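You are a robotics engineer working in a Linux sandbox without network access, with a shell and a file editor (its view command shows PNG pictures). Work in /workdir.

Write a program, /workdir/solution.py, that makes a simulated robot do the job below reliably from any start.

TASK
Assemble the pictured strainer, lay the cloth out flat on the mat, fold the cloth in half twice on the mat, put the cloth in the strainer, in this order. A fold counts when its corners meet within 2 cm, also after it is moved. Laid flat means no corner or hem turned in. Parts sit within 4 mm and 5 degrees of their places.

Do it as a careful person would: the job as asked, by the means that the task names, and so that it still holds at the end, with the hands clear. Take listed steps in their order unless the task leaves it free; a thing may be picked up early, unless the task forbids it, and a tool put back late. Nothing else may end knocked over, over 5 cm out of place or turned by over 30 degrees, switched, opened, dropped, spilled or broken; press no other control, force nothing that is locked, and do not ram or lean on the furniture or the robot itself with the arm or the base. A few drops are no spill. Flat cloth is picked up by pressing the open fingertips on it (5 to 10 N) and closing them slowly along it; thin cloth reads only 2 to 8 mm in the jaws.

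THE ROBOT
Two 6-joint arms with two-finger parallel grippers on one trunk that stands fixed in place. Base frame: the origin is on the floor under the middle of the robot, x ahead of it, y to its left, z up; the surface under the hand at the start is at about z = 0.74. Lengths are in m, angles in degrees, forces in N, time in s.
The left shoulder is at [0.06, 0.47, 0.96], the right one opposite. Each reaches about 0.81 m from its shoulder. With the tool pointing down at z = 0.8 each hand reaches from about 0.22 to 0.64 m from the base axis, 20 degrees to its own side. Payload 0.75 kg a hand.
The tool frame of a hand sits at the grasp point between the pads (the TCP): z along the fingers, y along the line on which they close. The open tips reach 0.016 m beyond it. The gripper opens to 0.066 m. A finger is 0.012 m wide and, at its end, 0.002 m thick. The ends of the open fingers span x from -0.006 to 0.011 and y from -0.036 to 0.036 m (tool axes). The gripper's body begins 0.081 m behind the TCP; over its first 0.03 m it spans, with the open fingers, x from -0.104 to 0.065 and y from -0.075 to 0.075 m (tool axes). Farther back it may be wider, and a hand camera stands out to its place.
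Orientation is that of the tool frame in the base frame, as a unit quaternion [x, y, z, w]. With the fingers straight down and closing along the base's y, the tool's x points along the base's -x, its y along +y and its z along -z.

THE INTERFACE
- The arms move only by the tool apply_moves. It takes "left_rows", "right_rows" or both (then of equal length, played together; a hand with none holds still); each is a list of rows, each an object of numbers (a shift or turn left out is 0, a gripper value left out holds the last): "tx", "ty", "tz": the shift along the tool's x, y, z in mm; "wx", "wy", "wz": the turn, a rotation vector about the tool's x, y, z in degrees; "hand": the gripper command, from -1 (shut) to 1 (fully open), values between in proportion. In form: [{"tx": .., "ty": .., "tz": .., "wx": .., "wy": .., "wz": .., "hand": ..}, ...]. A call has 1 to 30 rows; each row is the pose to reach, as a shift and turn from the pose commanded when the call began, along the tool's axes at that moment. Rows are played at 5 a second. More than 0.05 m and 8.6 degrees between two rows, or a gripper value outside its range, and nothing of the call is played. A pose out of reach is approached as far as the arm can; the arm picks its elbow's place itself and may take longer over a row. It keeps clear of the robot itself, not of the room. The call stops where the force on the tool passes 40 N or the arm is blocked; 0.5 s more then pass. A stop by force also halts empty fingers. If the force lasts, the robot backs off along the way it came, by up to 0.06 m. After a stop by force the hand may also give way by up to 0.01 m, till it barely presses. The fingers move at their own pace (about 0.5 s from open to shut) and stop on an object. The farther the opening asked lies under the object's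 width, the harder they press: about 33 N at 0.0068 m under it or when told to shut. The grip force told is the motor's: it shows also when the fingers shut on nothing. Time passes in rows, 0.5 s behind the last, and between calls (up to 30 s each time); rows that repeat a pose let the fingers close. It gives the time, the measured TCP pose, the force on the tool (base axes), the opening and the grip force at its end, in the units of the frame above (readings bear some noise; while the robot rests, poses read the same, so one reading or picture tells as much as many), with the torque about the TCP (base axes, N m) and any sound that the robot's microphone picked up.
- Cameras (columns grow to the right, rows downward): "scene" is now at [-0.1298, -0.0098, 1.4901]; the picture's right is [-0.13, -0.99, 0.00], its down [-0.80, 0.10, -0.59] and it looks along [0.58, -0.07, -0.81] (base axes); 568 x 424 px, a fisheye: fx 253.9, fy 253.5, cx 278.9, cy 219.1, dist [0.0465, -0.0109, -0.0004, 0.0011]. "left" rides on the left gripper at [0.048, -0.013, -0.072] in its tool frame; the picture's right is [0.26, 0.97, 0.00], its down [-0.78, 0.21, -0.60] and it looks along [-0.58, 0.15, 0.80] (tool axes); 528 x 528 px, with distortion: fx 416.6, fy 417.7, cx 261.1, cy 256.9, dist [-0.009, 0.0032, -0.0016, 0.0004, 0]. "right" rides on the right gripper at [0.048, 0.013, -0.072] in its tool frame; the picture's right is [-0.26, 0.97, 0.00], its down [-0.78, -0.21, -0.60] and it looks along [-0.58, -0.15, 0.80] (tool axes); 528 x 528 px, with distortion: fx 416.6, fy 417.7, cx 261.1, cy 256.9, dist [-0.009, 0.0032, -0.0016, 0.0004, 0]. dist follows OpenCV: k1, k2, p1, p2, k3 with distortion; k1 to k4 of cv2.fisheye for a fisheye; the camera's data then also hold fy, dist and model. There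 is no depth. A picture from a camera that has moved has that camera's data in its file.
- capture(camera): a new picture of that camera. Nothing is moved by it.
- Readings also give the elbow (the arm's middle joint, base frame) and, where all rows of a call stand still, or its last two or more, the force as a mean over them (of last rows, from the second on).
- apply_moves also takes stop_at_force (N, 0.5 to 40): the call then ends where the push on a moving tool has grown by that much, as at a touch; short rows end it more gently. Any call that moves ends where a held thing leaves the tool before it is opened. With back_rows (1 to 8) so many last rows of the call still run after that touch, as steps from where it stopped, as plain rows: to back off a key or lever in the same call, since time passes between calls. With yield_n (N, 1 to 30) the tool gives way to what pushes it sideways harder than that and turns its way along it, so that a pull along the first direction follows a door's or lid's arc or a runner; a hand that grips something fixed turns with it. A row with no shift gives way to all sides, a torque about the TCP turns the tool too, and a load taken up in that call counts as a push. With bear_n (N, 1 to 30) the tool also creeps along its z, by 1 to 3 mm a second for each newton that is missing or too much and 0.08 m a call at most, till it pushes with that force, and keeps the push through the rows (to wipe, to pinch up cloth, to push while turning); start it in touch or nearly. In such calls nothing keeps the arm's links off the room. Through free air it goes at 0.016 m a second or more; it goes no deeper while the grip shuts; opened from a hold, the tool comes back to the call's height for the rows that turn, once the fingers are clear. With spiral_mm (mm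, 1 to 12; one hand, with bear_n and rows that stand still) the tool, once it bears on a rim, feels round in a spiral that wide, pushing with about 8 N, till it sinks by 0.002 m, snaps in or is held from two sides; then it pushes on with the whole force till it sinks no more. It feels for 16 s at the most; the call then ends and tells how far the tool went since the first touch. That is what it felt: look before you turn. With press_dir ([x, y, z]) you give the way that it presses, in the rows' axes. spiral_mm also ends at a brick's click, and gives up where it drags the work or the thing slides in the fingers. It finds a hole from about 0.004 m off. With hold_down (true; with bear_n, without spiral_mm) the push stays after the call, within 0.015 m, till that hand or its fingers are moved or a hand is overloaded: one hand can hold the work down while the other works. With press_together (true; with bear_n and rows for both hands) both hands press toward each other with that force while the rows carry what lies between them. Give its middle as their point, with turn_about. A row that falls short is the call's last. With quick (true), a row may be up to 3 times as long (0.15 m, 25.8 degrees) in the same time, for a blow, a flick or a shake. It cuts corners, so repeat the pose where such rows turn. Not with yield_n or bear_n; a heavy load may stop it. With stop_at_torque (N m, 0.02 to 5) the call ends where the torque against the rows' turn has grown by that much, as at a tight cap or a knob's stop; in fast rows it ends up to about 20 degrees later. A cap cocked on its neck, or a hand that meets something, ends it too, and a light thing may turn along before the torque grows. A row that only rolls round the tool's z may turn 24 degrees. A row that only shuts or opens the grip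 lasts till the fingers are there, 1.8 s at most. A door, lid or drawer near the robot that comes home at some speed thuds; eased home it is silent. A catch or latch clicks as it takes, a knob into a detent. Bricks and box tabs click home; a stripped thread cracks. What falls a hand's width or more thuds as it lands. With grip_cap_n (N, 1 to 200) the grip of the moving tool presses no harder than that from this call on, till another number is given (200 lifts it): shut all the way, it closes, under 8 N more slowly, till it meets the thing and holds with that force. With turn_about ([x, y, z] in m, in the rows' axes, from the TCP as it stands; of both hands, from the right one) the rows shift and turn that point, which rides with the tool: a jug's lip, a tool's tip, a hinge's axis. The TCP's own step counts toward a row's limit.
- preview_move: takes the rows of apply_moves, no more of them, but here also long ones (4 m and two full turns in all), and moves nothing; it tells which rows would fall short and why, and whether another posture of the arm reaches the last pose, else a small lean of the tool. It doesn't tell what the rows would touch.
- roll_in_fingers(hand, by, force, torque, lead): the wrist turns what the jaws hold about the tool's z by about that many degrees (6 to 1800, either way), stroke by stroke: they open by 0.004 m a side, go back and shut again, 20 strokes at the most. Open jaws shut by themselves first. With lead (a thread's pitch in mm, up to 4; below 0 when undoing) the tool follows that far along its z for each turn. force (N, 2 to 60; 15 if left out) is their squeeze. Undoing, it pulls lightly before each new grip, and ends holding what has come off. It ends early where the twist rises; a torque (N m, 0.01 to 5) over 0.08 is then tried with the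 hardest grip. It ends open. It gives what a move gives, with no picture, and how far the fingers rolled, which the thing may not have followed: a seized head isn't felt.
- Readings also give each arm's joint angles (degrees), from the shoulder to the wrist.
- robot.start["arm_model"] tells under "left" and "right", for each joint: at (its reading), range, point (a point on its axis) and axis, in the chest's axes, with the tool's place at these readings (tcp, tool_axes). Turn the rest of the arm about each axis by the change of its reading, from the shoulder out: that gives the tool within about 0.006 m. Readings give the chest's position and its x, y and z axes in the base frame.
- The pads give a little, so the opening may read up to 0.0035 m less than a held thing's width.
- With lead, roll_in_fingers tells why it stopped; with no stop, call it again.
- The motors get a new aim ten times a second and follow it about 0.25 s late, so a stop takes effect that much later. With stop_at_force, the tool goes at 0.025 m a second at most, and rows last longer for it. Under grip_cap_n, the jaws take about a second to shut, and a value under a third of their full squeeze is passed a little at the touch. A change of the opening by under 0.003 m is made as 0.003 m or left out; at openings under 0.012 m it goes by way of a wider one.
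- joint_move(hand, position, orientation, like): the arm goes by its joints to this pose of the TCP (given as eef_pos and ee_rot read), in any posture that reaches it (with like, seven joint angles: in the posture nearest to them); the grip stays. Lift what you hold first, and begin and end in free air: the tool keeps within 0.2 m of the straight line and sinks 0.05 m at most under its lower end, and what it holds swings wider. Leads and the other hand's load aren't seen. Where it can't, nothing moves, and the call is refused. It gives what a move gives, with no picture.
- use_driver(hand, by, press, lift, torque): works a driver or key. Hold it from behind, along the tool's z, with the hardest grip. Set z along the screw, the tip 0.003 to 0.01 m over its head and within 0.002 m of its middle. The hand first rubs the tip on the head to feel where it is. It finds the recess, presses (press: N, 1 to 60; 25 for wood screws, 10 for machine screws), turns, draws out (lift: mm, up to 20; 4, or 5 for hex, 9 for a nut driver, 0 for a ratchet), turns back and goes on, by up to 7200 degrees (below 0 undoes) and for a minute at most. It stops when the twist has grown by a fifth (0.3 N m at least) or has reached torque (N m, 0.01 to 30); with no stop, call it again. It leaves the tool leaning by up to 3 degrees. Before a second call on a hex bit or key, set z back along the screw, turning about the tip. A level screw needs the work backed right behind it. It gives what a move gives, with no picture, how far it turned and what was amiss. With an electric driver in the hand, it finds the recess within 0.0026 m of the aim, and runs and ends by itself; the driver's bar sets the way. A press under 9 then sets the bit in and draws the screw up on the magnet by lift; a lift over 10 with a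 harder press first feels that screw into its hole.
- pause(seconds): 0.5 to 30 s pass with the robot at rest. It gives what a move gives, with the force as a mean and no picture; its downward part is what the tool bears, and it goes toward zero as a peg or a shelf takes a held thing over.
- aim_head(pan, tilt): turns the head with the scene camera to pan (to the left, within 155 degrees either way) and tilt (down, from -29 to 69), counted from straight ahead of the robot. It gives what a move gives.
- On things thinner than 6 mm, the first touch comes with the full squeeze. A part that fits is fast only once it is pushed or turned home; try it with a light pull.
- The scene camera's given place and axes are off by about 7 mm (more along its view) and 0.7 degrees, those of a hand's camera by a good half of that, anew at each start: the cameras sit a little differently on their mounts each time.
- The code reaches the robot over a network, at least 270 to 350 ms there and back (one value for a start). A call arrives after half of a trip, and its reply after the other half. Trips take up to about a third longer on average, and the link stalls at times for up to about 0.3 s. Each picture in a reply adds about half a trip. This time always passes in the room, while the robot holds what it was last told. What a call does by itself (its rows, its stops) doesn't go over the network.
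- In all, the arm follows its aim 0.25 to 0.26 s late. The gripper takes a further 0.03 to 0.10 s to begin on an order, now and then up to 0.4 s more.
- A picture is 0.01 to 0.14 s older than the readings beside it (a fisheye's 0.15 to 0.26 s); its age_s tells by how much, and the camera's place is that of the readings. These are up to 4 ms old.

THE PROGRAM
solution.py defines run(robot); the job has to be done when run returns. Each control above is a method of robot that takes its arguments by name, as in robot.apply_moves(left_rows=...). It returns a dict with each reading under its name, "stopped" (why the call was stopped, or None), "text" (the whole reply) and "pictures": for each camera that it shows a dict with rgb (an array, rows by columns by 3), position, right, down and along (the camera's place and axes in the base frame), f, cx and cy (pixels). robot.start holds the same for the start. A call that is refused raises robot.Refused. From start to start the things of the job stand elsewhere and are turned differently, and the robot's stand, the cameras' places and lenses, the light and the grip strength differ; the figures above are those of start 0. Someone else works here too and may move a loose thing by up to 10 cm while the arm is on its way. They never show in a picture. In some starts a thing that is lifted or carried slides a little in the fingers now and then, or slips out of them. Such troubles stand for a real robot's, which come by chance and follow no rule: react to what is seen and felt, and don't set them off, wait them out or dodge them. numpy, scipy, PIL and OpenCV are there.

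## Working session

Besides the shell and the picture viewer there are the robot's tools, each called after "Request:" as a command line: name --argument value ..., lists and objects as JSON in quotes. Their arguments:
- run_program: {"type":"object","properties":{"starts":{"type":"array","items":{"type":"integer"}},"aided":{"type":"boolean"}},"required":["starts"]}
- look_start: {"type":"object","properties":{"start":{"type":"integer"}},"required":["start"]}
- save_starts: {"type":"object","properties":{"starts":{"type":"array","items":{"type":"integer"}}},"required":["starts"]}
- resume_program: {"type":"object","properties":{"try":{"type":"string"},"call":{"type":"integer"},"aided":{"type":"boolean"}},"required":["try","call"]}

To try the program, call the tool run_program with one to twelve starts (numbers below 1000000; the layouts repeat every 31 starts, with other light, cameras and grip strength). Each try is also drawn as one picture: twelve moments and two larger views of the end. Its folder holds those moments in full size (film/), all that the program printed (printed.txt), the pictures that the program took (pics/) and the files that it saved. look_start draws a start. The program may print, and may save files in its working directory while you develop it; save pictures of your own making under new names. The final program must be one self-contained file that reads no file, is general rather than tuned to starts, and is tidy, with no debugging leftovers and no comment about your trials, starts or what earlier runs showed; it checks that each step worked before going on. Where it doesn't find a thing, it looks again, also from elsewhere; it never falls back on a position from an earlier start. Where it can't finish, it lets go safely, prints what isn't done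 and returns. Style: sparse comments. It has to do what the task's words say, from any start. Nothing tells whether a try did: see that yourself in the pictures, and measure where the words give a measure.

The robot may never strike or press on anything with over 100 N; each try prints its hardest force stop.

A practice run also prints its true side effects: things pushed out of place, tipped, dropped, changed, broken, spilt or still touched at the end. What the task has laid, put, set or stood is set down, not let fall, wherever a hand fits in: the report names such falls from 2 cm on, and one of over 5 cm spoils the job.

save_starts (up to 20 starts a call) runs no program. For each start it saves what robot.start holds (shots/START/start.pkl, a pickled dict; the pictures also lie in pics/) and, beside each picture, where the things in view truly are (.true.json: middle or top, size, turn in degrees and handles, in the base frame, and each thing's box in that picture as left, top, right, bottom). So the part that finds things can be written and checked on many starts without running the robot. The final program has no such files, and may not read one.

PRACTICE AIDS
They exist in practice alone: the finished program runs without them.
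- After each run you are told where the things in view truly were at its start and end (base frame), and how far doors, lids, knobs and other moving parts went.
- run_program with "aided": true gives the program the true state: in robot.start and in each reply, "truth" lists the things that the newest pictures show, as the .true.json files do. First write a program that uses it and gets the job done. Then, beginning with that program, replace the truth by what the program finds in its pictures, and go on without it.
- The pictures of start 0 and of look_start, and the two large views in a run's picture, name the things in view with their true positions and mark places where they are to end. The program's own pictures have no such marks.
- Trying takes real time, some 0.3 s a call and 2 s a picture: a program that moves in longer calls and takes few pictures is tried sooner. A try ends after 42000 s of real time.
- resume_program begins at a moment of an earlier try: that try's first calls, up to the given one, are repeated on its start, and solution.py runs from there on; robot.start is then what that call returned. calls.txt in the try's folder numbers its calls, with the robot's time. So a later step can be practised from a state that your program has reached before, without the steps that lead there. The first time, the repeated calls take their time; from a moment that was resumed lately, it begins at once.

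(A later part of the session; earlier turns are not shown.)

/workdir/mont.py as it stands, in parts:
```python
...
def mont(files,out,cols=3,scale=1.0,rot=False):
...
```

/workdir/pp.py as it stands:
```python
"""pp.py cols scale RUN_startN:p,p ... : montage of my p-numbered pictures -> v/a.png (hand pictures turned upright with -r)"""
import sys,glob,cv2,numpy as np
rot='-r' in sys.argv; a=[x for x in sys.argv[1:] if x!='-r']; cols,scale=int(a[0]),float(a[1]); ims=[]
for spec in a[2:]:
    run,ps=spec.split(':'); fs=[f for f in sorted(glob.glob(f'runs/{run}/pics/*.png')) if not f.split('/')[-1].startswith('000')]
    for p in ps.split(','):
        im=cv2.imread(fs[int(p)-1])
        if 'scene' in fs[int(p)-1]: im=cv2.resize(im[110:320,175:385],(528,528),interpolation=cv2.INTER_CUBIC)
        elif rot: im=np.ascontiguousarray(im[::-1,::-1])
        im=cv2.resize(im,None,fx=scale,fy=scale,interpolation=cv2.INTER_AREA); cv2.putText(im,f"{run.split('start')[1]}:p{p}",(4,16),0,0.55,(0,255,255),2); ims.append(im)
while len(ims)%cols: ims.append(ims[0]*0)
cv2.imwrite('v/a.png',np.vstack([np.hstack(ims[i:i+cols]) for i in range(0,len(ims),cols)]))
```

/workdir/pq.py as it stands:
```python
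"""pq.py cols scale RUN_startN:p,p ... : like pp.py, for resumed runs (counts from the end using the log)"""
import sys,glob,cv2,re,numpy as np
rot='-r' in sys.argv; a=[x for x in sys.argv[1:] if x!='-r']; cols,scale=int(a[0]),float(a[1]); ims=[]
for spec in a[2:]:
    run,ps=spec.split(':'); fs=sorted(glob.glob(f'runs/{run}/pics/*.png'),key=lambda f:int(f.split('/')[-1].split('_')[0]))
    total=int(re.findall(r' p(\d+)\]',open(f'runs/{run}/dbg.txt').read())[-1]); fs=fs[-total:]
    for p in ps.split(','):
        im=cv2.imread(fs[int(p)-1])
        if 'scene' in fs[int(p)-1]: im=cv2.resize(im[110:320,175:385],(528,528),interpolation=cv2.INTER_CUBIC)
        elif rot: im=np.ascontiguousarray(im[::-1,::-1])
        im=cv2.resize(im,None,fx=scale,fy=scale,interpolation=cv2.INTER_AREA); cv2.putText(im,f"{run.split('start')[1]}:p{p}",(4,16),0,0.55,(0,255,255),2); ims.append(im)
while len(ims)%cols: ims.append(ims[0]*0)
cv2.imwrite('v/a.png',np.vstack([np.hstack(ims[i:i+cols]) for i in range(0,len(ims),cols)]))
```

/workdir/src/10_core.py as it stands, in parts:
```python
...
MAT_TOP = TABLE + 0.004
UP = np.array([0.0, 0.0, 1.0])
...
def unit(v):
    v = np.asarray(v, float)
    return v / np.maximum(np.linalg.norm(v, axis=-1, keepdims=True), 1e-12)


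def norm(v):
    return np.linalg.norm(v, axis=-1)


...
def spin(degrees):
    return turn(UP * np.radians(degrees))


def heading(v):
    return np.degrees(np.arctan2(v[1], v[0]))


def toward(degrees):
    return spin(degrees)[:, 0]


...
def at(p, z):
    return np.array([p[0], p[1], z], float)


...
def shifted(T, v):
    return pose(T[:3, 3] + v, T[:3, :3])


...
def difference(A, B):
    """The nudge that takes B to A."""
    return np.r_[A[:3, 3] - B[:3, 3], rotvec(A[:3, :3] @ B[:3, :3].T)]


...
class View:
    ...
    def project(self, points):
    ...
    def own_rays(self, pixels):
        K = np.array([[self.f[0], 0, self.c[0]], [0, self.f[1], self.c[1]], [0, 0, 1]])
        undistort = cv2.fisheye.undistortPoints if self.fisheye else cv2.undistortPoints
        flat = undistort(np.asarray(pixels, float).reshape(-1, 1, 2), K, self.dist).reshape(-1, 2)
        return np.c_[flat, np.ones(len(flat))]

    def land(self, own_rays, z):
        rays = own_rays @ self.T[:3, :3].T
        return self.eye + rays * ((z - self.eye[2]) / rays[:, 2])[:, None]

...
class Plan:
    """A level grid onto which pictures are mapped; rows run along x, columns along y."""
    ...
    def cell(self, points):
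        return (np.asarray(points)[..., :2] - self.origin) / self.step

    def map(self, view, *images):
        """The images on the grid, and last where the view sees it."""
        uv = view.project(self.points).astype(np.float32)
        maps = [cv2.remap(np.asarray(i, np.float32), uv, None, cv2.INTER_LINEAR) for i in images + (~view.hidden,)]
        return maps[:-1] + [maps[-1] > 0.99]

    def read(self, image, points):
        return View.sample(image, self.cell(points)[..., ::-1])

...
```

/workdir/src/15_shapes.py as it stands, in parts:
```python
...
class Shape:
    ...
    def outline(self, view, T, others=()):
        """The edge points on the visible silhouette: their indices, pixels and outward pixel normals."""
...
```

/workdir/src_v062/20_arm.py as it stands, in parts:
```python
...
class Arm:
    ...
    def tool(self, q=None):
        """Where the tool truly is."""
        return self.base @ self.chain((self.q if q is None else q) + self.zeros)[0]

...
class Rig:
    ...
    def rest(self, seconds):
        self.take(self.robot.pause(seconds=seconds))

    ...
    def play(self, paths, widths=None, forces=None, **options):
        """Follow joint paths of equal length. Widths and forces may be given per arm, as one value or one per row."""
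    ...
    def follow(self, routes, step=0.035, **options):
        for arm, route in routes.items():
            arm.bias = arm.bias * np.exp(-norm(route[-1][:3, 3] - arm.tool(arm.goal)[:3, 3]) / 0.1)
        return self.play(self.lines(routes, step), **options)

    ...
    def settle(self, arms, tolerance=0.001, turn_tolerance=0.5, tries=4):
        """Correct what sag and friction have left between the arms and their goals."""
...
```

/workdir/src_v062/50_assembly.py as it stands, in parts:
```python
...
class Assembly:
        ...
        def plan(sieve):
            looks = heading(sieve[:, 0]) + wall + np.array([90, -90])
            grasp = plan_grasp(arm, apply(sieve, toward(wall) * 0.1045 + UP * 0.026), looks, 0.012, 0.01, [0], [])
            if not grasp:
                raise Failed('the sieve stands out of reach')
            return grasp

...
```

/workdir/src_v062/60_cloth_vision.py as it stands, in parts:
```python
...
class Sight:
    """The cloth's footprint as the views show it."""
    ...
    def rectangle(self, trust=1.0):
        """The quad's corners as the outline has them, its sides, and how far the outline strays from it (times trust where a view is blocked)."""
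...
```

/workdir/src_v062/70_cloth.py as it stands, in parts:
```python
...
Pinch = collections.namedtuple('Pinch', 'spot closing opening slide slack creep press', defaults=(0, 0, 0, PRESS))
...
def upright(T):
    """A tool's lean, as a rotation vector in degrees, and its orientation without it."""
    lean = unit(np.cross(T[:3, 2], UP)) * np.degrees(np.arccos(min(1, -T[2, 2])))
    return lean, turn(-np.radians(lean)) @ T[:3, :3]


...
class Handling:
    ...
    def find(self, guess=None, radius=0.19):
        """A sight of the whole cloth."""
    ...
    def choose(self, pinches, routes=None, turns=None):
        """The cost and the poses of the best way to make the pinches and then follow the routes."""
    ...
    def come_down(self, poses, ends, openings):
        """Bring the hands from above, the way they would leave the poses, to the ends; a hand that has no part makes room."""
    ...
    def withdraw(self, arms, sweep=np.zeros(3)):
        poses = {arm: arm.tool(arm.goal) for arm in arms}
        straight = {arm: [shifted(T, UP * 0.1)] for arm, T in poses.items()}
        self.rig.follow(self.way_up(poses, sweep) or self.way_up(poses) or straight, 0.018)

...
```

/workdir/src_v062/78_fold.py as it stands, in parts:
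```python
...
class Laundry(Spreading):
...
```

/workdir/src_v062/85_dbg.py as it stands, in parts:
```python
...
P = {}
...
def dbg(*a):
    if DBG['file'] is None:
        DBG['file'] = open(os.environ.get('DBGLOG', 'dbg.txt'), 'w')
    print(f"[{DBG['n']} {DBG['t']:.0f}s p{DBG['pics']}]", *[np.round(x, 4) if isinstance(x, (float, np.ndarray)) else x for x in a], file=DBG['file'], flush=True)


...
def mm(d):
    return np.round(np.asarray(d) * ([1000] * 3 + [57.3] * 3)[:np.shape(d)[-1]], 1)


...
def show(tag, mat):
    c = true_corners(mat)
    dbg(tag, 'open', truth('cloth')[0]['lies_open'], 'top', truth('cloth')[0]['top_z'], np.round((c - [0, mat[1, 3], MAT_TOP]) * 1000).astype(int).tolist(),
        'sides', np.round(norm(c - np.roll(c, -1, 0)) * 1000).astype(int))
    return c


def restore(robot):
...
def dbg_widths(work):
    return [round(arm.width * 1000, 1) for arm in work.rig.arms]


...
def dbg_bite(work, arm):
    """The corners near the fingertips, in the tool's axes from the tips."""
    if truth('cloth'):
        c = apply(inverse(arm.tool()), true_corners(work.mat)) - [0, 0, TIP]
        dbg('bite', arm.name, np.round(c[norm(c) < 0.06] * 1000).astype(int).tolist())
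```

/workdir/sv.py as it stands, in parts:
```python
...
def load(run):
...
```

```bash
cd /workdir && cat > an80.py <<'EOF'
"""top views of the folded cloth: RUN:start:pic"""
import sv,sys,re,numpy as np,cv2
from mont import mont
m=sv.m; m.dbg=lambda *a:None; ims=[]; cache={}
for spec in sys.argv[3:]:
    run,st,ps=spec.split(':'); run=f'{run}_start{st}'
    mat,get,S=cache.get(run) or cache.setdefault(run,sv.load(run))
    for p in ps.split(','):
        i,vs,centre,c=[s for s in S if s[0]==int(p)][-1]
        views=[get(j) for j in vs]; s=m.Sight(views,centre,mat); quad=s.rectangle(0.5)[0]
        for v in views:
            h=float(sys.argv[2]); plan=m.Plan(m.at(s.middle,centre[2]+0.003),h,h,h/190)
            im=np.ascontiguousarray(np.uint8(np.clip(plan.map(v,v.rgb)[0],0,255))[::-1,::-1,::-1])
            pt=lambda u:tuple(int(x) for x in (plan.shape[0]-1-plan.cell(u))[::-1])
            for q in (c if c is not None else []): cv2.circle(im,pt(v.land(v.own_rays(v.project(q[None])),centre[2]+0.003)[0]),2,(255,0,0),-1)
            for q in s.outline[::4]: cv2.circle(im,pt(q),0,(0,160,0),-1)
            cv2.polylines(im,[np.array([pt(q) for q in quad])],True,(0,0,255),1)
            cv2.putText(im,f'{st} p{p} {v.name[0]} {s.rectangle(0.5)[2]*1000:.0f}',(2,18),0,0.6,(0,255,255),2); ims.append(im)
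mont(ims,'v/a.png',int(sys.argv[1]),1.0)
EOF
python3 an80.py 4 0.105 062:162:77 062:165:87 062:168:75 062:170:82 062:187:70 062:167:74; sed -n '/^class Sight/,$p' src/60_cloth_vision.py
```

```text
class Sight:
    """The cloth's footprint as the views show it."""

    def __init__(self, views, centre, mat, half=0.3, step=0.001):
        self.views = views  # DBG
        for view in views:
            hands = cv2.morphologyEx(np.uint8(view.dark), cv2.MORPH_OPEN, disc(6))
            view.hidden = view.hidden | (cv2.dilate(hands, disc(8)) > 0)
        self.plan = plan = Plan(centre + UP * 0.001, half, half, step)
        in_sieve = centre[2] > MAT_TOP + 0.01
        on_table = (plan.points[..., 0] > TABLE_EDGE + 0.008) & ~in_sieve
        likeness = np.where(in_sieve | (square_distance(mat, plan.points) < MAT_HALF - 0.003), hull(plan, views, paleness), hull(plan, views, linen))
        likeness = likeness * np.maximum(hull(plan, views, bright), on_table)
        mask = cv2.morphologyEx(np.uint8(blur(likeness, 1) > 0.5), cv2.MORPH_OPEN, disc((0.004 if in_sieve else 0.002) / step))
        mask = cv2.morphologyEx(mask, cv2.MORPH_CLOSE, disc(0.003 / step))
        self.maps = [plan.map(view, stripes(view), view.light) for view in views]
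        self.red, seen = np.max([(red * seen, seen) for red, _, seen in self.maps], 0)
        count, labels = cv2.connectedComponents(mask)
        weights = np.bincount(labels.ravel(), self.red.ravel() * mask.ravel(), count)
        mask = np.uint8((labels == np.argmax(weights)) & (mask > 0))
        contours = cv2.findContours(mask, cv2.RETR_EXTERNAL, cv2.CHAIN_APPROX_NONE)[0]
        self.mask = cv2.drawContours(mask, contours, -1, 1, -1) > 0
        self.outline = plan.place(contours[0][:, 0, ::-1]) if contours else np.zeros((0, 3))
        self.points = plan.points[self.mask]
        self.area = self.mask.sum() * (step / SIDE) ** 2
        self.found = self.area > 0.06 and weights.max() * step ** 2 > 5e-5
        self.middle = (self.points.min(0) + self.points.max(0)) / 2 if self.found else centre
        self.seen = cv2.erode(np.uint8(seen), disc(3), borderValue=0)
        self.seen_by_all = cv2.erode(np.uint8(np.min([seen for _, _, seen in self.maps] or [seen], 0)), disc(3))
        self.whole = self.found and plan.read(self.seen, self.outline).mean() > 0.995
        dbg_sight(self)  # DBG

    def inward(self, p, radius=0.03):
        near = self.points[norm(self.points[:, :2] - p[:2]) < radius]
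        return unit(at(near.mean(0) - p, 0))

    def gap(self, p):
        return norm(self.outline[:, :2] - p[:2]).min()

    def walk(self, start, steps):
        return self.outline[(start + np.asarray(steps)) % len(self.outline)]

    def shading(self, p):
        """How unevenly the cloth round p is lit: little where it lies flat."""
        near = (norm(self.plan.points[..., :2] - p[:2]) < 0.022) & (cv2.erode(np.uint8(self.mask), disc(1)) > 0)
        samples = [light[near & seen & (red < 0.05)] for red, light, seen in self.maps]
        return np.mean([sample.std() for sample in samples if len(sample) > 40] or [0.1])

    def unlike_corner(self, place, inward):
        """How poorly the stripes near place match those of the cloth's corners, which have one beside either hem."""
        along = np.arange(0.006, 0.034, 0.002)[:, None]
        misfits = []
        for u, v in itertools.permutations([spin(45) @ inward, spin(-45) @ inward]):
            stripe = max(self.plan.read(self.red, place + u * along + v * (gap + slope * (along - 0.006))).mean()
                         - abs(gap - STRIPE) / 0.04 - 0.7 * abs(slope)
                         for gap in STRIPE + np.linspace(-0.01, 0.01, 11) for slope in np.linspace(-0.3, 0.3, 7))
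            margin = self.plan.read(self.red, place + u * along + v * np.arange(0.003, 0.022, 0.002)[:, None, None]).mean()
            misfits.append(1.8 * (1 - max(stripe, 0)) + 15 * min(margin, 0.1))
        return min(misfits)

    def corners(self):
        """The convex corners of the outline, those most like a corner of flat cloth first."""
        out, reach = self.outline, 22
        back, ahead = unit(np.roll(out, reach, 0) - out), unit(np.roll(out, -reach, 0) - out)
        sharpness = np.where(self.plan.read(self.mask, out + unit(back + ahead) * 0.006) > 0.5, (back * ahead).sum(1), -1)
        found = []
        for i in np.flatnonzero((sharpness >= maximum_filter1d(sharpness, 2 * reach, mode='wrap')) & (sharpness > -0.7)):
            legs = [self.walk(i, way * np.arange(6, 34)) for way in (1, -1)]
            lines = [line_through(leg) for leg in legs]
            ways = [way * np.sign(way @ (leg[-1] - leg[0])) for (_, way), leg in zip(lines, legs)]
            angle, place = np.degrees(np.arccos(np.clip(ways[0] @ ways[1], -1, 1))), crossing(*lines)
            blunt, inward = min(self.gap(place), 0.015), unit(ways[0] + ways[1])
            place = place if blunt < 0.005 else out[i]
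            doubt = (max(angle - 90, 0) / 29 + blunt / 0.03 + min(self.shading(out[i]), 0.1) / 0.042 + self.unlike_corner(place, inward)
                     + 3 * (self.plan.read(self.seen, place[None])[0] < 0.5))
            found.append(Corner(place, inward, angle, doubt, i))
        return sorted(found, key=lambda corner: corner.doubt)

    def legs(self, corner):
        """The points up to which the outline runs straight from the corner, both ways."""
        for way in (1, -1):
            walk = self.walk(corner.index, way * np.arange(130))
            bows = [np.abs(np.cross(walk[:n] - corner.place, unit(walk[n] - corner.place))[:, 2]).max() for n in range(20, 130)]
            yield walk[19 + np.argmax(np.r_[bows, 1] > 0.005)]

    def off_hem(self, a, b):
        """How far the outline between two corners is from being a straight edge as long as the cloth's side."""
        count = wrap(b.index - a.index, len(self.outline))
        edge = self.walk(a.index, np.arange(abs(count) + 1, dtype=int) * int(np.sign(count)))
        bow = np.abs(np.cross(edge - a.place, unit(b.place - a.place))[:, 2]).max()
        return abs(norm(b.place - a.place) - SIDE) + bow

    def pairs(self):
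        """Pairs of corners that may be neighbouring corners of the cloth, with their doubts, the likeliest first."""
        found = [(a.doubt + b.doubt + min(self.off_hem(a, b) / 0.02, 2), a, b) for a, b in itertools.combinations(self.corners, 2)
                 if 0.14 < norm(a.place - b.place) < SIDE + 0.025]
        return sorted(found, key=lambda pair: pair[0])

    def fitted(self, box):
        """The crossings of four straight lines along the outline, near the sides of the box."""
        for band in (0.03, 0.012, 0.008):
            lines = []
            for a, b in zip(box, np.roll(box, -1, 0)):
                along, across = ((self.outline - a) @ np.c_[unit(b - a), np.cross(unit(b - a), UP)]).T
                near = self.outline[(np.abs(across) < band) & (np.abs(along - norm(b - a) / 2) < 0.42 * norm(b - a))]
                lines.append(line_through(np.r_[near, [a, b]]))
            box = np.array([crossing(lines[i - 1], lines[i]) for i in range(4)])
        return box

    def quad(self):
        """The corners of the four-sided figure that fits the outline: near left, near right, far right and far left."""
        box = self.fitted(np.array([at(p, self.plan.z) for p in cv2.boxPoints(cv2.minAreaRect(np.float32(self.outline[:, :2])))]))
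        slant = wrap(heading(box[0] + box[1] - box[2] - box[3]) + 12, 90) - 12
        return np.array(sorted(box, key=lambda p: (heading(p - box.mean(0)) - slant - 90) % 360))

    def rectangle(self, trust=1.0):
        """The quad's corners as the outline has them, its sides, and how far the outline strays from it (times trust where a view is blocked)."""
        quad = self.quad()
        ends = list(zip(quad, np.roll(quad, -1, 0)))
        marks = np.concatenate([np.linspace(a, b, 60) for a, b in ends])
        distances = norm(marks[:, None, :2] - self.outline[None, :, :2])
        weights = np.maximum(self.plan.read(self.seen_by_all, np.r_[self.outline, marks]), trust)
        stray = (np.r_[distances.min(0), distances.min(1)] * weights).max()
        places = [corner.place for corner in self.corners]
        corners = np.array([min(places + [p], key=lambda q: norm(q - p) or 0.012) for p in quad])
        return corners, np.array([norm(b - a) for a, b in ends]), stray
```

View /workdir/v/a.png

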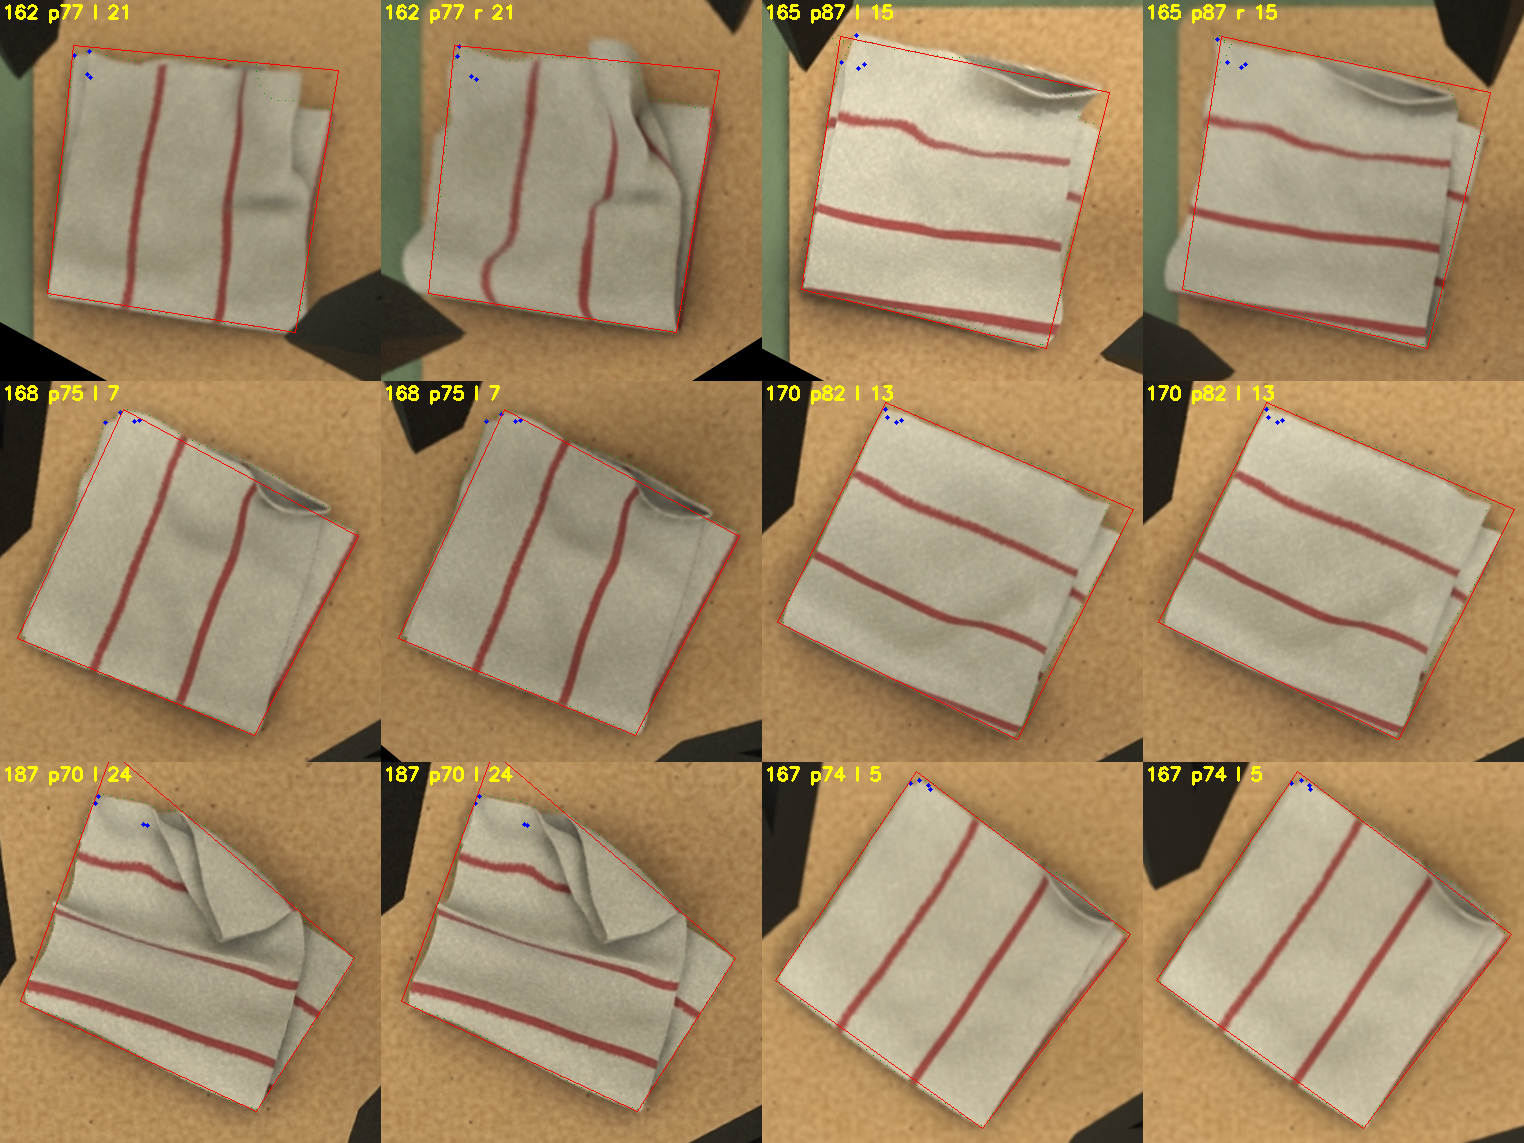

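```bash
cd /workdir && for s in 167 161 165 170 168 162; do echo == $s; sed -n '/STEP lift_into_sieve/,$p' runs/062_start$s/dbg.txt | grep -E "Z (hung|laid|opened|released|patted|seen)|leans" | cut -c1-150 | sed 's/, /,/g'; done
```

```text
== 167
[419 767s p77] leans [50,45,40,35,25,19,54,50,50,45,45,45,45,45,45,45,45,31,35,45,45,45] 82 0.0233
[447 828s p78] Z hung held [3,-7,-1] free [-2,0,3] h-f [7,3,10] h [187,-235] z [299,302,310,311] most 14 [65.9,3.9]
[448 833s p78] Z laid held [1,-8,1] free [-10,11,14] h-f [4,11,16] h [64,-354] z [84,98,108,107] most 30 [65.9,3.9]
[449 835s p78] Z opened held [-1,-1,-1] free [-12,9,15] h-f [1,4,18] h [59,-364] z [80,95,105,106] most 27 [65.9,16.5]
[451 839s p78] Z released held [-2,-1,-1] free [-13,1,11] h-f [-1,-2,17] h [47,-375] z [59,70,81,82] most 24 [65.9,16.5]
[455 845s p80] Z seen held [-2,-1,-1] free [-13,1,11] h-f [-1,-2,17] h [47,-375] z [59,70,81,82] most 24 [65.9,65.9]
[460 857s p80] Z patted held [-2,-2,-3] free [-28,5,0] h-f [-10,-2,5] h [45,-378] z [59,59,62,65] most 28 [65.9,0.0]
[466 866s p82] Z seen held [-3,-2,-2] free [-29,5,0] h-f [-10,-2,4] h [57,-369] z [59,59,62,64] most 29 [65.9,65.9]
[478 888s p84] Z seen held [-2,-2,-2] free [-28,5,0] h-f [-10,-2,4] h [58,-370] z [59,59,62,64] most 28 [65.9,66.0]
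== 161
[582 1139s p92] leans [50,44,40,35,25,19,54,50,50,45,45,45,45,45,45,45,45,31,35,45,45,45] 82 0.0233
[612 1204s p93] Z hung held [5,-8,0] free [0,6,9] h-f [10,-4,4] h [198,-239] z [295,304,303,303] most 16 [65.9,3.8]
[613 1210s p93] Z laid held [4,-8,2] free [-1,8,8] h-f [9,-4,4] h [73,-361] z [91,99,100,98] most 16 [65.9,4.0]
[614 1211s p93] Z opened held [3,-6,1] free [1,9,10] h-f [12,-4,6] h [74,-364] z [90,100,102,101] most 18 [65.9,16.1]
[616 1215s p93] Z released held [1,-9,-1] free [-4,2,9] h-f [10,-4,4] h [59,-378] z [59,68,67,68] most 15 [65.9,16.0]
[620 1221s p95] Z seen held [1,-9,-1] free [-4,2,9] h-f [10,-4,4] h [59,-378] z [59,68,67,68] most 15 [65.9,65.9]
[625 1234s p95] Z patted held [1,-10,0] free [-3,2,8] h-f [10,-4,6] h [61,-377] z [59,67,69,69] most 15 [65.9,0.0]
[631 1242s p97] Z seen held [1,-9,-1] free [-3,2,9] h-f [9,-4,4] h [74,-367] z [59,68,67,68] most 14 [65.9,65.7]
[642 1263s p99] Z seen held [1,-8,-1] free [-3,2,8] h-f [9,-5,3] h [74,-367] z [59,67,66,67] most 14 [65.9,65.7]
== 165
[878 1821s p141] leans [50,44,40,35,25,19,54,50,50,45,45,45,45,45,45,45,45,31,35,45,45,45] 82 0.0233
[905 1885s p142] Z hung held [-5,1,1] free [0,9,11] h-f [-3,4,13] h [188,-234] z [294,305,313,312] most 21 [66.0,3.9]
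[906 1890s p142] Z laid held [-6,2,0] free [2,9,11] h-f [-1,5,13] h [61,-353] z [90,101,108,108] most 21 [66.0,3.9]
[907 1892s p142] Z opened held [-5,4,1] free [4,7,11] h-f [0,3,11] h [57,-358] z [87,98,104,103] most 18 [66.0,16.5]
[909 1896s p142] Z released held [-7,1,-2] free [2,-1,7] h-f [3,-5,5] h [45,-371] z [59,66,66,68] most 12 [66.0,16.5]
[913 1902s p144] Z seen held [-7,1,-2] free [2,-1,7] h-f [3,-5,5] h [45,-371] z [59,66,66,68] most 12 [66.0,66.0]
== 170
[694 1307s p109] leans [50,44,40,35,25,19,54,50,50,45,45,45,45,45,45,45,45,31,35,45,45,45] 82 0.0233
[720 1367s p110] Z hung held [-12,-3,7] free [-1,0,4] h-f [8,0,4] h [192,-241] z [304,308,314,307] most 14 [65.9,4.3]
[721 1372s p110] Z laid held [-12,1,8] free [-2,1,3] h-f [7,-1,6] h [64,-362] z [106,109,117,109] most 14 [65.9,4.3]
[722 1374s p110] Z opened held [-15,-8,6] free [-2,0,1] h-f [11,8,10] h [67,-358] z [103,104,116,110] most 24 [65.9,16.0]
[724 1378s p110] Z released held [-13,-4,-8] free [-2,5,0] h-f [7,-1,12] h [45,-377] z [67,67,75,83] most 21 [65.9,16.0]
[728 1384s p112] Z seen held [-13,-4,-8] free [-2,5,0] h-f [7,-1,12] h [45,-377] z [67,67,75,83] most 21 [65.9,65.9]
[734 1398s p112] Z patted held [-12,-4,-5] free [-3,5,0] h-f [6,0,9] h [45,-377] z [68,68,75,80] most 17 [65.9,0.0]
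[740 1407s p114] Z seen held [-12,-2,-8] free [-2,5,0] h-f [5,-2,11] h [58,-371] z [61,61,68,76] most 19 [65.9,65.9]
[753 1431s p116] Z seen held [-10,1,-5] free [-2,4,0] h-f [4,-3,8] h [58,-373] z [59,59,65,70] most 16 [65.9,65.5]
== 168
[824 1650s p115] leans [50,45,40,35,25,19,50,50,50,45,45,45,45,45,45,45,45,31,36,45,45,45] 82 0.0233
[851 1712s p116] Z hung held [-12,14,-12] free [13,6,-5] h-f [-1,7,0] h [193,-235] z [308,303,300,312] most 22 [66.0,4.5]
[852 1717s p116] Z laid held [-10,12,-15] free [14,5,-4] h-f [0,7,-1] h [68,-352] z [106,102,96,111] most 21 [66.0,4.5]
[853 1719s p116] Z opened held [-8,16,-13] free [16,6,-2] h-f [-1,1,-2] h [63,-361] z [102,100,93,106] most 22 [66.0,16.5]
[855 1723s p116] Z released held [-7,19,-3] free [14,-1,9] h-f [5,4,4] h [53,-374] z [62,71,69,72] most 20 [66.0,16.5]
[863 1735s p120] Z seen held [-7,19,-3] free [14,-1,9] h-f [5,4,4] h [53,-374] z [62,71,69,72] most 20 [66.0,65.8]
[869 1749s p120] Z patted held [-7,19,-3] free [14,-1,6] h-f [5,3,4] h [55,-373] z [68,74,74,77] most 20 [66.0,0.0]
[875 1758s p122] Z seen held [-7,19,-3] free [13,-1,9] h-f [5,4,5] h [66,-364] z [60,69,68,71] most 20 [66.0,66.0]
[891 1787s p126] Z seen held [-9,23,3] free [16,1,8] h-f [3,3,-1] h [65,-367] z [59,67,64,61] most 24 [66.0,66.0]
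== 162
[853 1755s p123] leans [50,45,40,35,25,19,50,50,50,45,45,45,45,45,45,45,45,31,36,45,45,45] 82 0.0233
[882 1819s p124] Z hung held [-7,-14,-7] free [-15,-6,11] h-f [1,-2,19] h [190,-239] z [287,298,308,315] most 28 [65.7,3.8]
[883 1824s p124] Z laid held [-7,-14,-4] free [-16,-4,11] h-f [-1,3,20] h [63,-355] z [84,95,107,111] most 28 [65.7,3.8]
[884 1826s p124] Z opened held [-9,-13,-9] free [-15,-7,11] h-f [1,0,19] h [63,-363] z [83,94,103,112] most 29 [65.7,16.3]
[886 1830s p124] Z released held [-2,-5,-15] free [-17,-9,0] h-f [-4,-7,11] h [47,-383] z [59,59,63,78] most 24 [65.7,16.3]
[890 1836s p126] Z seen held [-2,-5,-15] free [-17,-9,0] h-f [-4,-7,11] h [47,-383] z [59,59,63,78] most 24 [65.7,66.1]
[895 1848s p126] Z patted held [-4,-6,-15] free [-16,-10,0] h-f [-4,-6,12] h [48,-382] z [59,59,64,79] most 23 [65.7,0.0]
[901 1858s p128] Z seen held [-3,-6,-15] free [-16,-10,0] h-f [-4,-7,11] h [63,-374] z [59,59,63,78] most 23 [65.7,65.7]
[912 1879s p130] Z seen held [0,-6,-12] free [-17,-10,0] h-f [-5,-7,9] h [62,-375] z [59,59,62,74] most 22 [65.7,65.7]
```

```bash
cd /workdir && python3 pq.py 4 0.72 062_start167:79,80,85,86 062_start161:100,101 062_start170:117,118 062_start168:127,128 062_start162:131,132
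```

```text
(no output)
```

View /workdir/v/a.png

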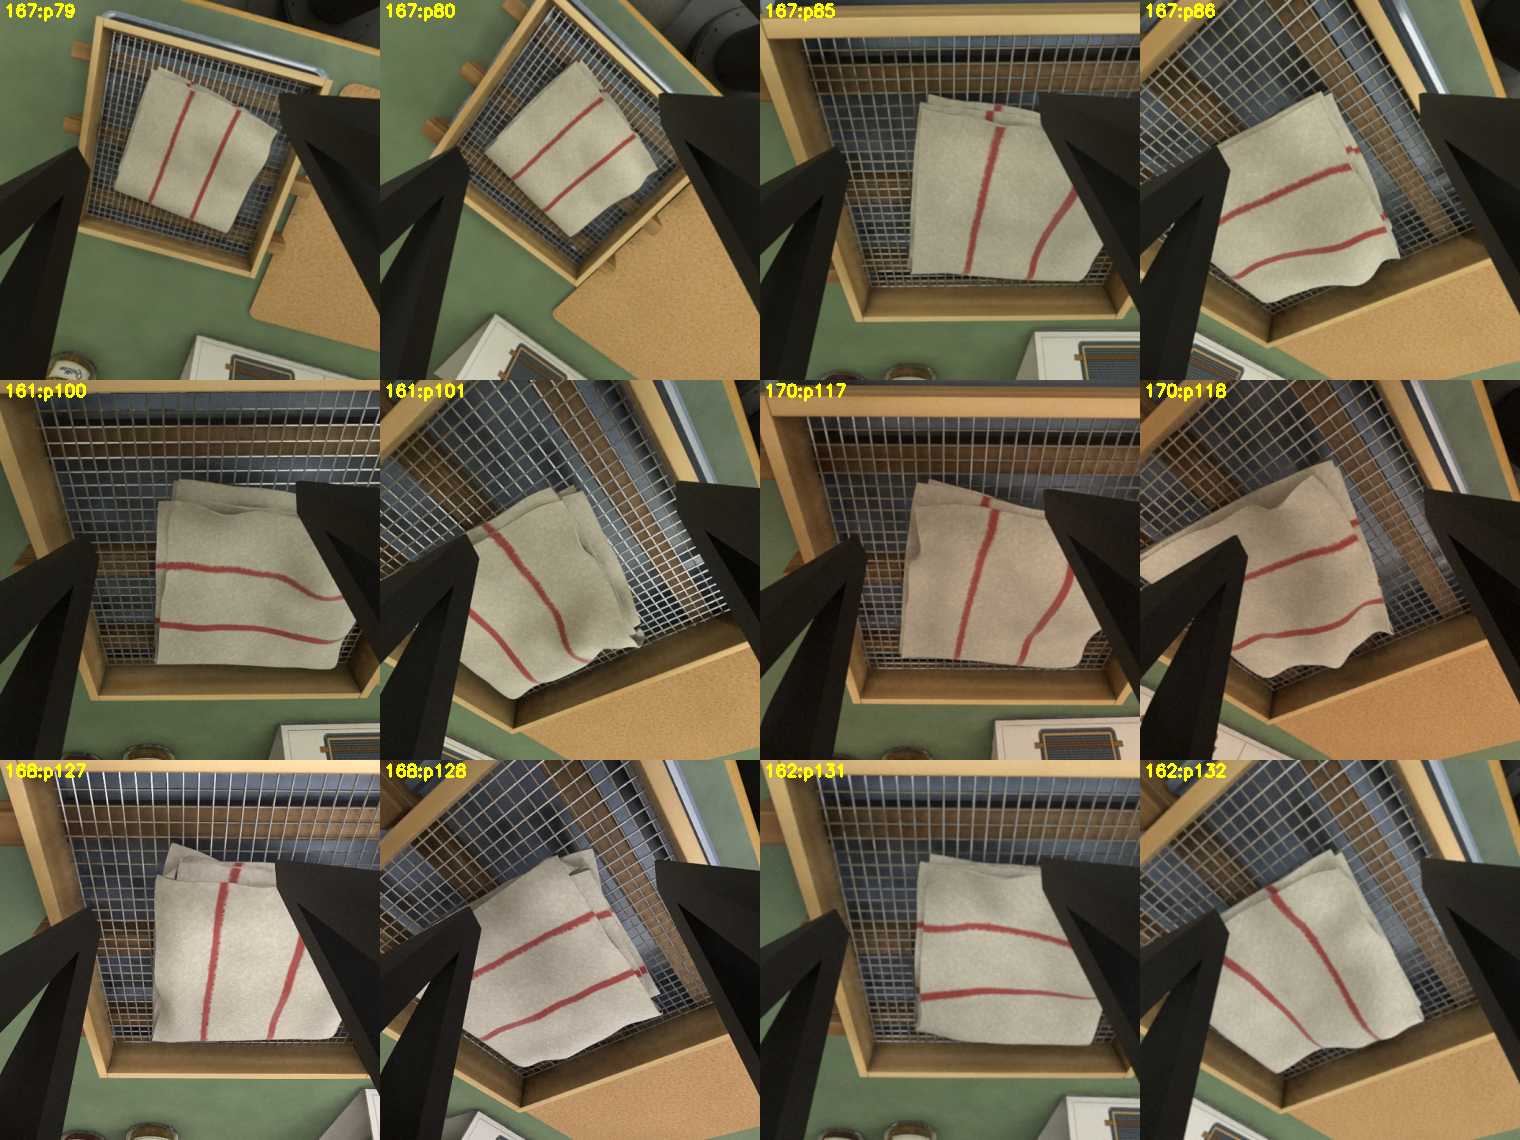

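```bash
cd /workdir && ls -t exp | head -8; cat exp/$(ls -t exp | head -1); cat build.py snap.py; ls -t state | head; cat QUEUE | head; grep -n "^HAND\|^def hand_gap" -A6 src/20_arm.py | head -40; cat dd.sh; cat dry12.py | head -80
```

```text
b2.py
b3.py
b1.py
a2.py
arch.py
a1.py
e3.py
mat_033.py


def pop():
    lines = open('/workdir/QUEUE').read().strip().split('\n')
    open('/workdir/QUEUE', 'w').write('\n'.join(lines[1:] or lines))
    dbg('VARIANT', lines[0])
    return eval('dict(' + lines[0] + ')')


def run(robot):
    rig, mat, sieve = restore(robot)
    work = Laundry(rig, mat, sieve)
    P.update(pop())
    DBG['limit'] = DBG['t'] + P.get('time', 330)
    c = true_corners(mat)
    if np.ptp(c[:, :2], axis=0).max() > 0.2:
        order = np.argsort(c[:, 0])
        DBG['zed'] = [sorted(pair, key=lambda i: c[i, 2]) for pair in (order[:2], order[2:])]
        work.fold_once = lambda *a: True
        sight = work.see(work.place, 0.17)
        middle = sight.quad().mean(0)
        offset = unit(sight.quad()[3] - sight.quad()[0]) * 0.075
        swing = 90 - heading(offset)
        work.attempt(work.draw, {rig.left: middle + offset + [0, 0.025, 0], rig.right: middle - offset - [0, 0.025, 0]}, np.linspace(middle, work.place - AWAY * 0.03, 9), np.linspace(0, swing, 9))
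        c = true_corners(mat)
        order = np.argsort(c[:, 1])
        DBG['zed'] = [sorted(pair, key=lambda i: c[i, 2]) for pair in (order[2:], order[:2])]
        work.fold_once.__name__ = 'nothing'
        sight = work.fold_twice(None, 0.003)
    else:
        a, b, cc, d = np.argsort(c[:, 2])
        DBG['zed'] = (d, cc), (a, b)
        sight = work.see(c.mean(0) + [-0.07, 0.07, 0], 0.12)
        work.loose = sight.quad()[2]
    if sight and is_folded(sight, 2, 0.02):
        work.attempt(work.find_strainer)
        work.stow(sight, 0.01) and work.lies_in_sieve()
"""build.py MAIN [final | RUN:CALL...]: concatenates src/ with the given main into solution.py; starts embed stored calibrations"""
import sys,glob,re,pickle,zlib,base64
main=sys.argv[1]; final=sys.argv[2:]==['final']
parts=[f for f in sorted(glob.glob('/workdir/src/[0-8]*.py')) if not(final and 'dbg' in f)]+main.split('+')
s=''.join(open(f).read() for f in parts)
if final: s=''.join(l for l in s.splitlines(True) if not l.rstrip().endswith('# DBG')); s=re.sub(r'\n{4,}','\n\n\n',s).rstrip()+'\n'
else:
    states={}
    for spec in sys.argv[2:]:
        if spec=='fresh':
            for g in glob.glob('/workdir/state/*.pkl'):
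                st=pickle.load(open(g,'rb'))[1]; states[-1-st['start']]=dict(st,truth={'mat':st['truth']['mat']})
            continue
        run,call=spec.split(':'); t=[float(l.split()[1]) for l in open(f'/workdir/runs/{run}/calls.txt') if l.split()[0]==call][0]
        states[t]=pickle.load(open(f"/workdir/state/{re.search(r'start([0-9]+)',run)[1]}.pkl",'rb'))[1]
    s+='\n\nrun = recorded(run)\nSTATES = '+repr(base64.b64encode(zlib.compress(pickle.dumps(states))).decode())+'\n'
open('/workdir/solution.py','w').write(s); compile(s,'solution.py','exec')
"""snap.py RUN...: stores the calibration of a try in state/ for resumed experiments"""
import sys,pickle,os,numpy as np,replay
os.environ['DBGLOG']='/dev/null'
for run in sys.argv[1:]:
    m=replay.module(f'/workdir/runs/{run}/solution.py'); fake=replay.Fake('/workdir/runs/'+run)
    rig=m.Rig(m.Recorder(fake)); mat=m.calibrate(rig); sieve=m.assemble(rig,mat)
    key=tuple([c for c in fake.calls if not isinstance(c[2],str) and 'scene' in c[2]['pictures']][-1][2]['pictures']['scene']['position'])
    st=dict(arms={a.name:a.__dict__ for a in rig.arms},scene=(rig.scene_error,rig.scene_balance),mat=mat,sieve=sieve,truth=m.DBG['truth'],start=int(run.split('start')[1]))
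    pickle.dump((key,st),open(f"state/{st['start']}.pkl",'wb')); print(run,key,fake.i)
15.pkl
13.pkl
12.pkl
7.pkl
4.pkl
0.pkl
10.pkl
5.pkl
9.pkl
8.pkl
time=42016:HAND = Shape([[(-8, -22, -30), (8, 22, 0)], [(-18, -46, -81), (18, 46, -30)], [(-35, -76, -102), (35, 76, -76)],
17-              [(-122, -25, -150), (0, 25, -100)], [(30, -27, -100), (65, 27, -66)], [(-35, -35, -230), (35, 35, -100)]],
18-             None, spacing=15)
19:HAND_CORNERS = np.array([corner for box in HAND.boxes for corner in itertools.product(*box.T)])
20-
21-
22-def tips(T):
23-    return apply(T, [0, 0, TIP])
24-
25-
26:def hand_gap(A, B):
27-    return min(HAND.distance(A, apply(B, HAND.points)), HAND.distance(B, apply(A, HAND.points)))
28-
29-
30-def arm_gap(joints):
31-    """The least distance between the two arms' hands and forearms at these joint angles."""
32-    hands = [arm.tool(q) for arm, q in joints.items()]
python3 build.py src/90_main.py && (timeout 570 python3 dry8.py -0.05 0 "$@" > /tmp/d1.txt 2>&1 & DBGLOG=/tmp/dbg2.txt timeout 570 python3 dry8.py 0.05 0.1 "$@" > /tmp/d2.txt 2>&1; wait; cat /tmp/d1.txt /tmp/d2.txt | cut -c1-170)
from dry3 import *
marks=[(-0.028,0.006,.045),(0.006,0.004,.045),(0.026,0.02,0)]
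def beak(arm,corner,way,lean,flip):
    across=np.cos(np.radians(lean))*way+np.sin(np.radians(lean))*m.UP
    R=m.tool_down(m.heading(way)+flip,lean,m.heading(way))
    return [m.pose(m.at(corner,m.MAT_TOP+z)+way*i+across*(wd/2+.002)-R[:,2]*m.TIP,R) for i,z,wd in marks]
for my in (-0.05,0.1):
  w=setup(my)
  for arm in w.rig.arms:
    print('my',my,arm.name,'headings',list(range(40,161,15)))
    for x,dy in m.itertools.product((0.29,0.34,0.40,0.46,0.52),(-0.09,-0.02,0.1) if arm.side<0 else (0.1,)):
        row=[]
        for h in range(40,161,15):
            s=''
            for flip in (90*arm.side,-90*arm.side):
                best=0
                for lean in (60,55,50,45,40,35):
                    if all(arm.reach(T,margin=2) is not None and w.crowding(T)<0.9 for T in beak(arm,m.at([x,my+dy],0),m.toward(-arm.side*h),lean,flip)): best=lean;break
                s+='%2d/'%best if best else ' ./'
            row.append(s[:-1])
        print('  x %.2f dy %5.2f '%(x,dy),'  '.join(row))
```

```bash
cd /workdir && grep -n "^SIDE\|^STRIPE\|^TIP\|SAFE_HEIGHT =" src/*.py; sed -n '/^def tool_down/,/^def [a-z_]*(/p' src/*.py | head -12; cp runs/062_start168/state.pkl state/168.pkl; cp runs/062_start170/state.pkl state/170.pkl; cp runs/062_start167/state.pkl state/167.pkl; sed -n '/STEP lay_by_corners/,/FLAT/p' runs/062_start168/dbg.txt | head -32 | cut -c1-200; cat > exp/c1.py <<'EOF'


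def pop():
    lines = open('/workdir/QUEUE').read().strip().split('\n')
    open('/workdir/QUEUE', 'w').write('\n'.join(lines[1:] or lines))
    dbg('VARIANT', lines[0])
    return eval('dict(' + lines[0] + ')')


def iron(work, sight, inset=0.012, outer=0.005, opening=0.0, shut=0.0, dwell=0, press=5, height=0.004, stroke=0.022):
    rig, quad = work.rig, sight.quad()
    pinches = {}
    for arm, (near, far) in zip(rig.arms, (quad[[0, 3]], quad[[1, 2]])):
        way = unit(far - near)
        pinches[arm] = Pinch(near + way * (0.276 - outer - opening / 2) - spin(90) @ way * arm.side * inset, heading(way), opening)
    poses = work.choose(pinches)[1]
    ways = {arm: toward(p.closing) for arm, p in pinches.items()}
    begin = {arm: shifted(T, UP * (height + 0.01) - ways[arm] * stroke) for arm, T in poses.items()}
    work.come_down(begin, begin, opening)
    rig.settle(rig.arms, 0.002, 1, 2)
    rig.follow({arm: [shifted(begin[arm], -UP * 0.01), shifted(T, UP * height)] for arm, T in poses.items()}, 0.006)
    dbg('stroked', [mm(difference(arm.tool(), T))[:3] for arm, T in poses.items()], [int(norm(upright(T)[0])) for T in poses.values()]); show('stroked', work.mat)
    forces = dict.fromkeys(rig.arms, -press * UP)
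    rig.follow({arm: [shifted(T, -UP * 0.001)] * 2 for arm, T in poses.items()}, 0.006, forces=forces)
    dwell and rig.rest(dwell)
    show('pressed', work.mat); [dbg_bite(work, arm) for arm in rig.arms]
    if shut:
        rig.play({arm: [arm.goal] * 3 for arm in rig.arms}, dict.fromkeys(rig.arms, opening - shut * np.array([0.4, 0.8, 1])), forces)
        show('closed', work.mat); dbg(dbg_widths(work)); [dbg_bite(work, arm) for arm in rig.arms]
        if P.get('reopen'):
            rig.play({arm: [arm.goal] * 3 for arm in rig.arms}, dict.fromkeys(rig.arms, opening - shut * np.array([0.6, 0.3, 0])), forces)
            show('reopened', work.mat); dbg(dbg_widths(work))
    work.withdraw(rig.arms)
    c = show('LEFT', work.mat)
    print(np.round((c[:, 2] - MAT_TOP) * 1000), np.round(norm((c - np.roll(c, -1, 0))[:, :2]) * 1000))


def run(robot):
    rig, mat, sieve = restore(robot)
    work = Laundry(rig, mat, sieve)
    P.update(pop())
    sight = work.find(work.place)
    show('BEGIN', mat)
    for step in P['steps']:
        iron(work, sight, **step)
    work.find(work.place)
EOF
cat > QUEUE <<'EOF'
steps=[dict(),dict(dwell=8),dict(inset=0.03),dict(press=14),dict(opening=0.024,shut=0.008),dict(opening=0.024,shut=0.014)]
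EOF
grep -n "STATE" runs/062_start168/dbg.txt | head -3 | cut -c1-200
```

```text
src/20_arm.py:6:TIP = 0.016
src/20_arm.py:13:SAFE_HEIGHT = 0.87
src/60_cloth_vision.py:5:SIDE = 0.27
src/60_cloth_vision.py:7:STRIPE = 0.035
def tool_down(yaw, lean=0.0, lean_heading=None):
    """Fingers down, the hand camera looking along yaw; the tips then swung by lean toward lean_heading."""
    axis = np.cross(toward(yaw if lean_heading is None else lean_heading), UP)
    return turn(axis * np.radians(lean)) @ spin(yaw) @ np.diag([-1.0, 1.0, -1.0])


def least_squares(residuals, x, scale=1.0, steps=5):
[315 554s p58] STEP lay_by_corners
[315 554s p58] hem 2.9672 [3, 0] [1, 2] True near
[320 569s p58] pressed [('left', array([-0.3, -0.6,  1. , -0.2, -0.4, -0.2]), [-0.6, 0.8, 11.7], array([-0.1,  1. ,  0. ]), 0), ('right', array([ 1.7,  1.7,  2.7,  0.7, -0.2, -0.2]), [1.0, 0.7, 16.1],
[321 572s p58] pinched [('left', 0.0022, array([-0.5, -0.1,  1.6])), ('right', 0.0022, array([-0.6,  1.7,  2.7]))] [32, 32]
[325 579s p58] curtain open 0.09 top 1.034 [[310, 122, 36], [300, 116, 278], [301, -156, 273], [309, -149, 29]] sides [242 272 244 271]
[325 579s p58] [2.2, 2.2]
[329 592s p58] DONE run True [29.7, 30.2]
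[333 598s p60] STATE open 0.96 top 0.763 [[307, 119, 5], [564, 116, 16], [570, -156, 19], [306, -156, 1]] sides [257 272 265 275]
[333 598s p60] area 1.0564
[333 598s p60] square? 1.0564 [270. 278. 279. 278.] 0.0122
[333 598s p60] on mat -0.0131
[333 598s p60] STEP square_up
[333 598s p60] diagonal 0 -0.0045 0
[340 614s p60] pressed [('left', array([-0.4, -0.4,  1.4, -0.1, -0.4,  0. ]), [-0.5, -0.4, 9.1], array([0.7, 0.7, 0. ]), 0), ('right', array([ 1.2, -0. ,  1.6,  0.1, -0.2, -0.1]), [-2.5, -2.3, 7.4], a
[341 616s p60] pinched [('left', 0.0, array([-0.7, -0.4,  1.6])), ('right', 0.0, array([ 0.5, -0.3,  1.8]))] [0, 0]
[342 619s p60] DONE run True [0.0, 0.0]
[342 619s p60] STEP square_up
[342 619s p60] diagonal 1 0.0045 0.0115
[348 633s p60] pressed [('left', array([ 2. , -1.2,  2.3, -0.3, -0.4, -0.1]), [-0.5, -0.1, 5.0], array([-0.7,  0.7, -0.2]), 11), ('right', array([ 1. ,  0.4,  1.8,  0.3, -0.3,  0.1]), [-0.4, -0.9, 9.9
[349 635s p60] pinched [('left', 0.0, array([0.9, 0.7, 2.5])), ('right', 0.0, array([1.4, 1.8, 1.7]))] [0, 0]
[350 638s p60] DONE run True [0.0, 0.0]
[354 643s p62] SQUARED open 0.98 top 0.759 [[302, 114, 3], [568, 114, 14], [571, -161, 13], [297, -162, 1]] sides [266 276 274 276]
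[354 643s p62] square? 1.0739 [273. 281. 281. 279.] 0.0112
[354 643s p62] on mat -0.0098
[354 643s p62] square? 1.0739 [273. 281. 281. 279.] 0.0112
[354 643s p62] on mat -0.0098
[354 643s p62] FLAT open 0.98 top 0.759 [[302, 114, 3], [568, 114, 14], [571, -161, 13], [297, -162, 1]] sides [266 276 274 276]
[629 1233s p91] STEP lay_by_corners
[629 1233s p91] hem 1.725 [0, 1] [1, 2] True near
[634 1249s p91] pressed [('left', array([-0. , -1.4,  1.1, -0.2, -0.2, -0.1]), [-1.1, 0.6, 11.3], array([-0.1, -1. ,  0. ]), 0), ('right', array([ 1. ,  1.2,  1.6,  0.2, -0.3, -0.1]), [-0.2, -0.4, 11.
[635 1252s p91] pinched [('left', 0.0022, array([-1.4, -0.2,  1.2])), ('right', 0.0022, array([-0.6,  1.2,  1.9]))] [32, 32]
[639 1259s p91] curtain open 0.12 top 1.036 [[324, 126, 37], [302, 117, 280], [301, -156, 277], [318, -131, 45]] sides [244 273 234 257]
129:[244 399s p53] STATE open 0.25 top 0.805 [[667, 352, -3], [635, 264, -3], [579, 209, -3], [610, 326, 22]] sides [ 94  78 124  67]
158:[315 554s p58] STATE open 0.83 top 0.769 [[573, 79, 1], [314, 85, 3], [342, -190, 5], [554, -146, 13]] sides [259 277 217 225]
167:[333 598s p60] STATE open 0.96 top 0.763 [[307, 119, 5], [564, 116, 16], [570, -156, 19], [306, -156, 1]] sides [257 272 265 275]
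```

```bash
cd /workdir && python3 build.py exp/c1.py 062_start168:329
```

```text
(no output)
```

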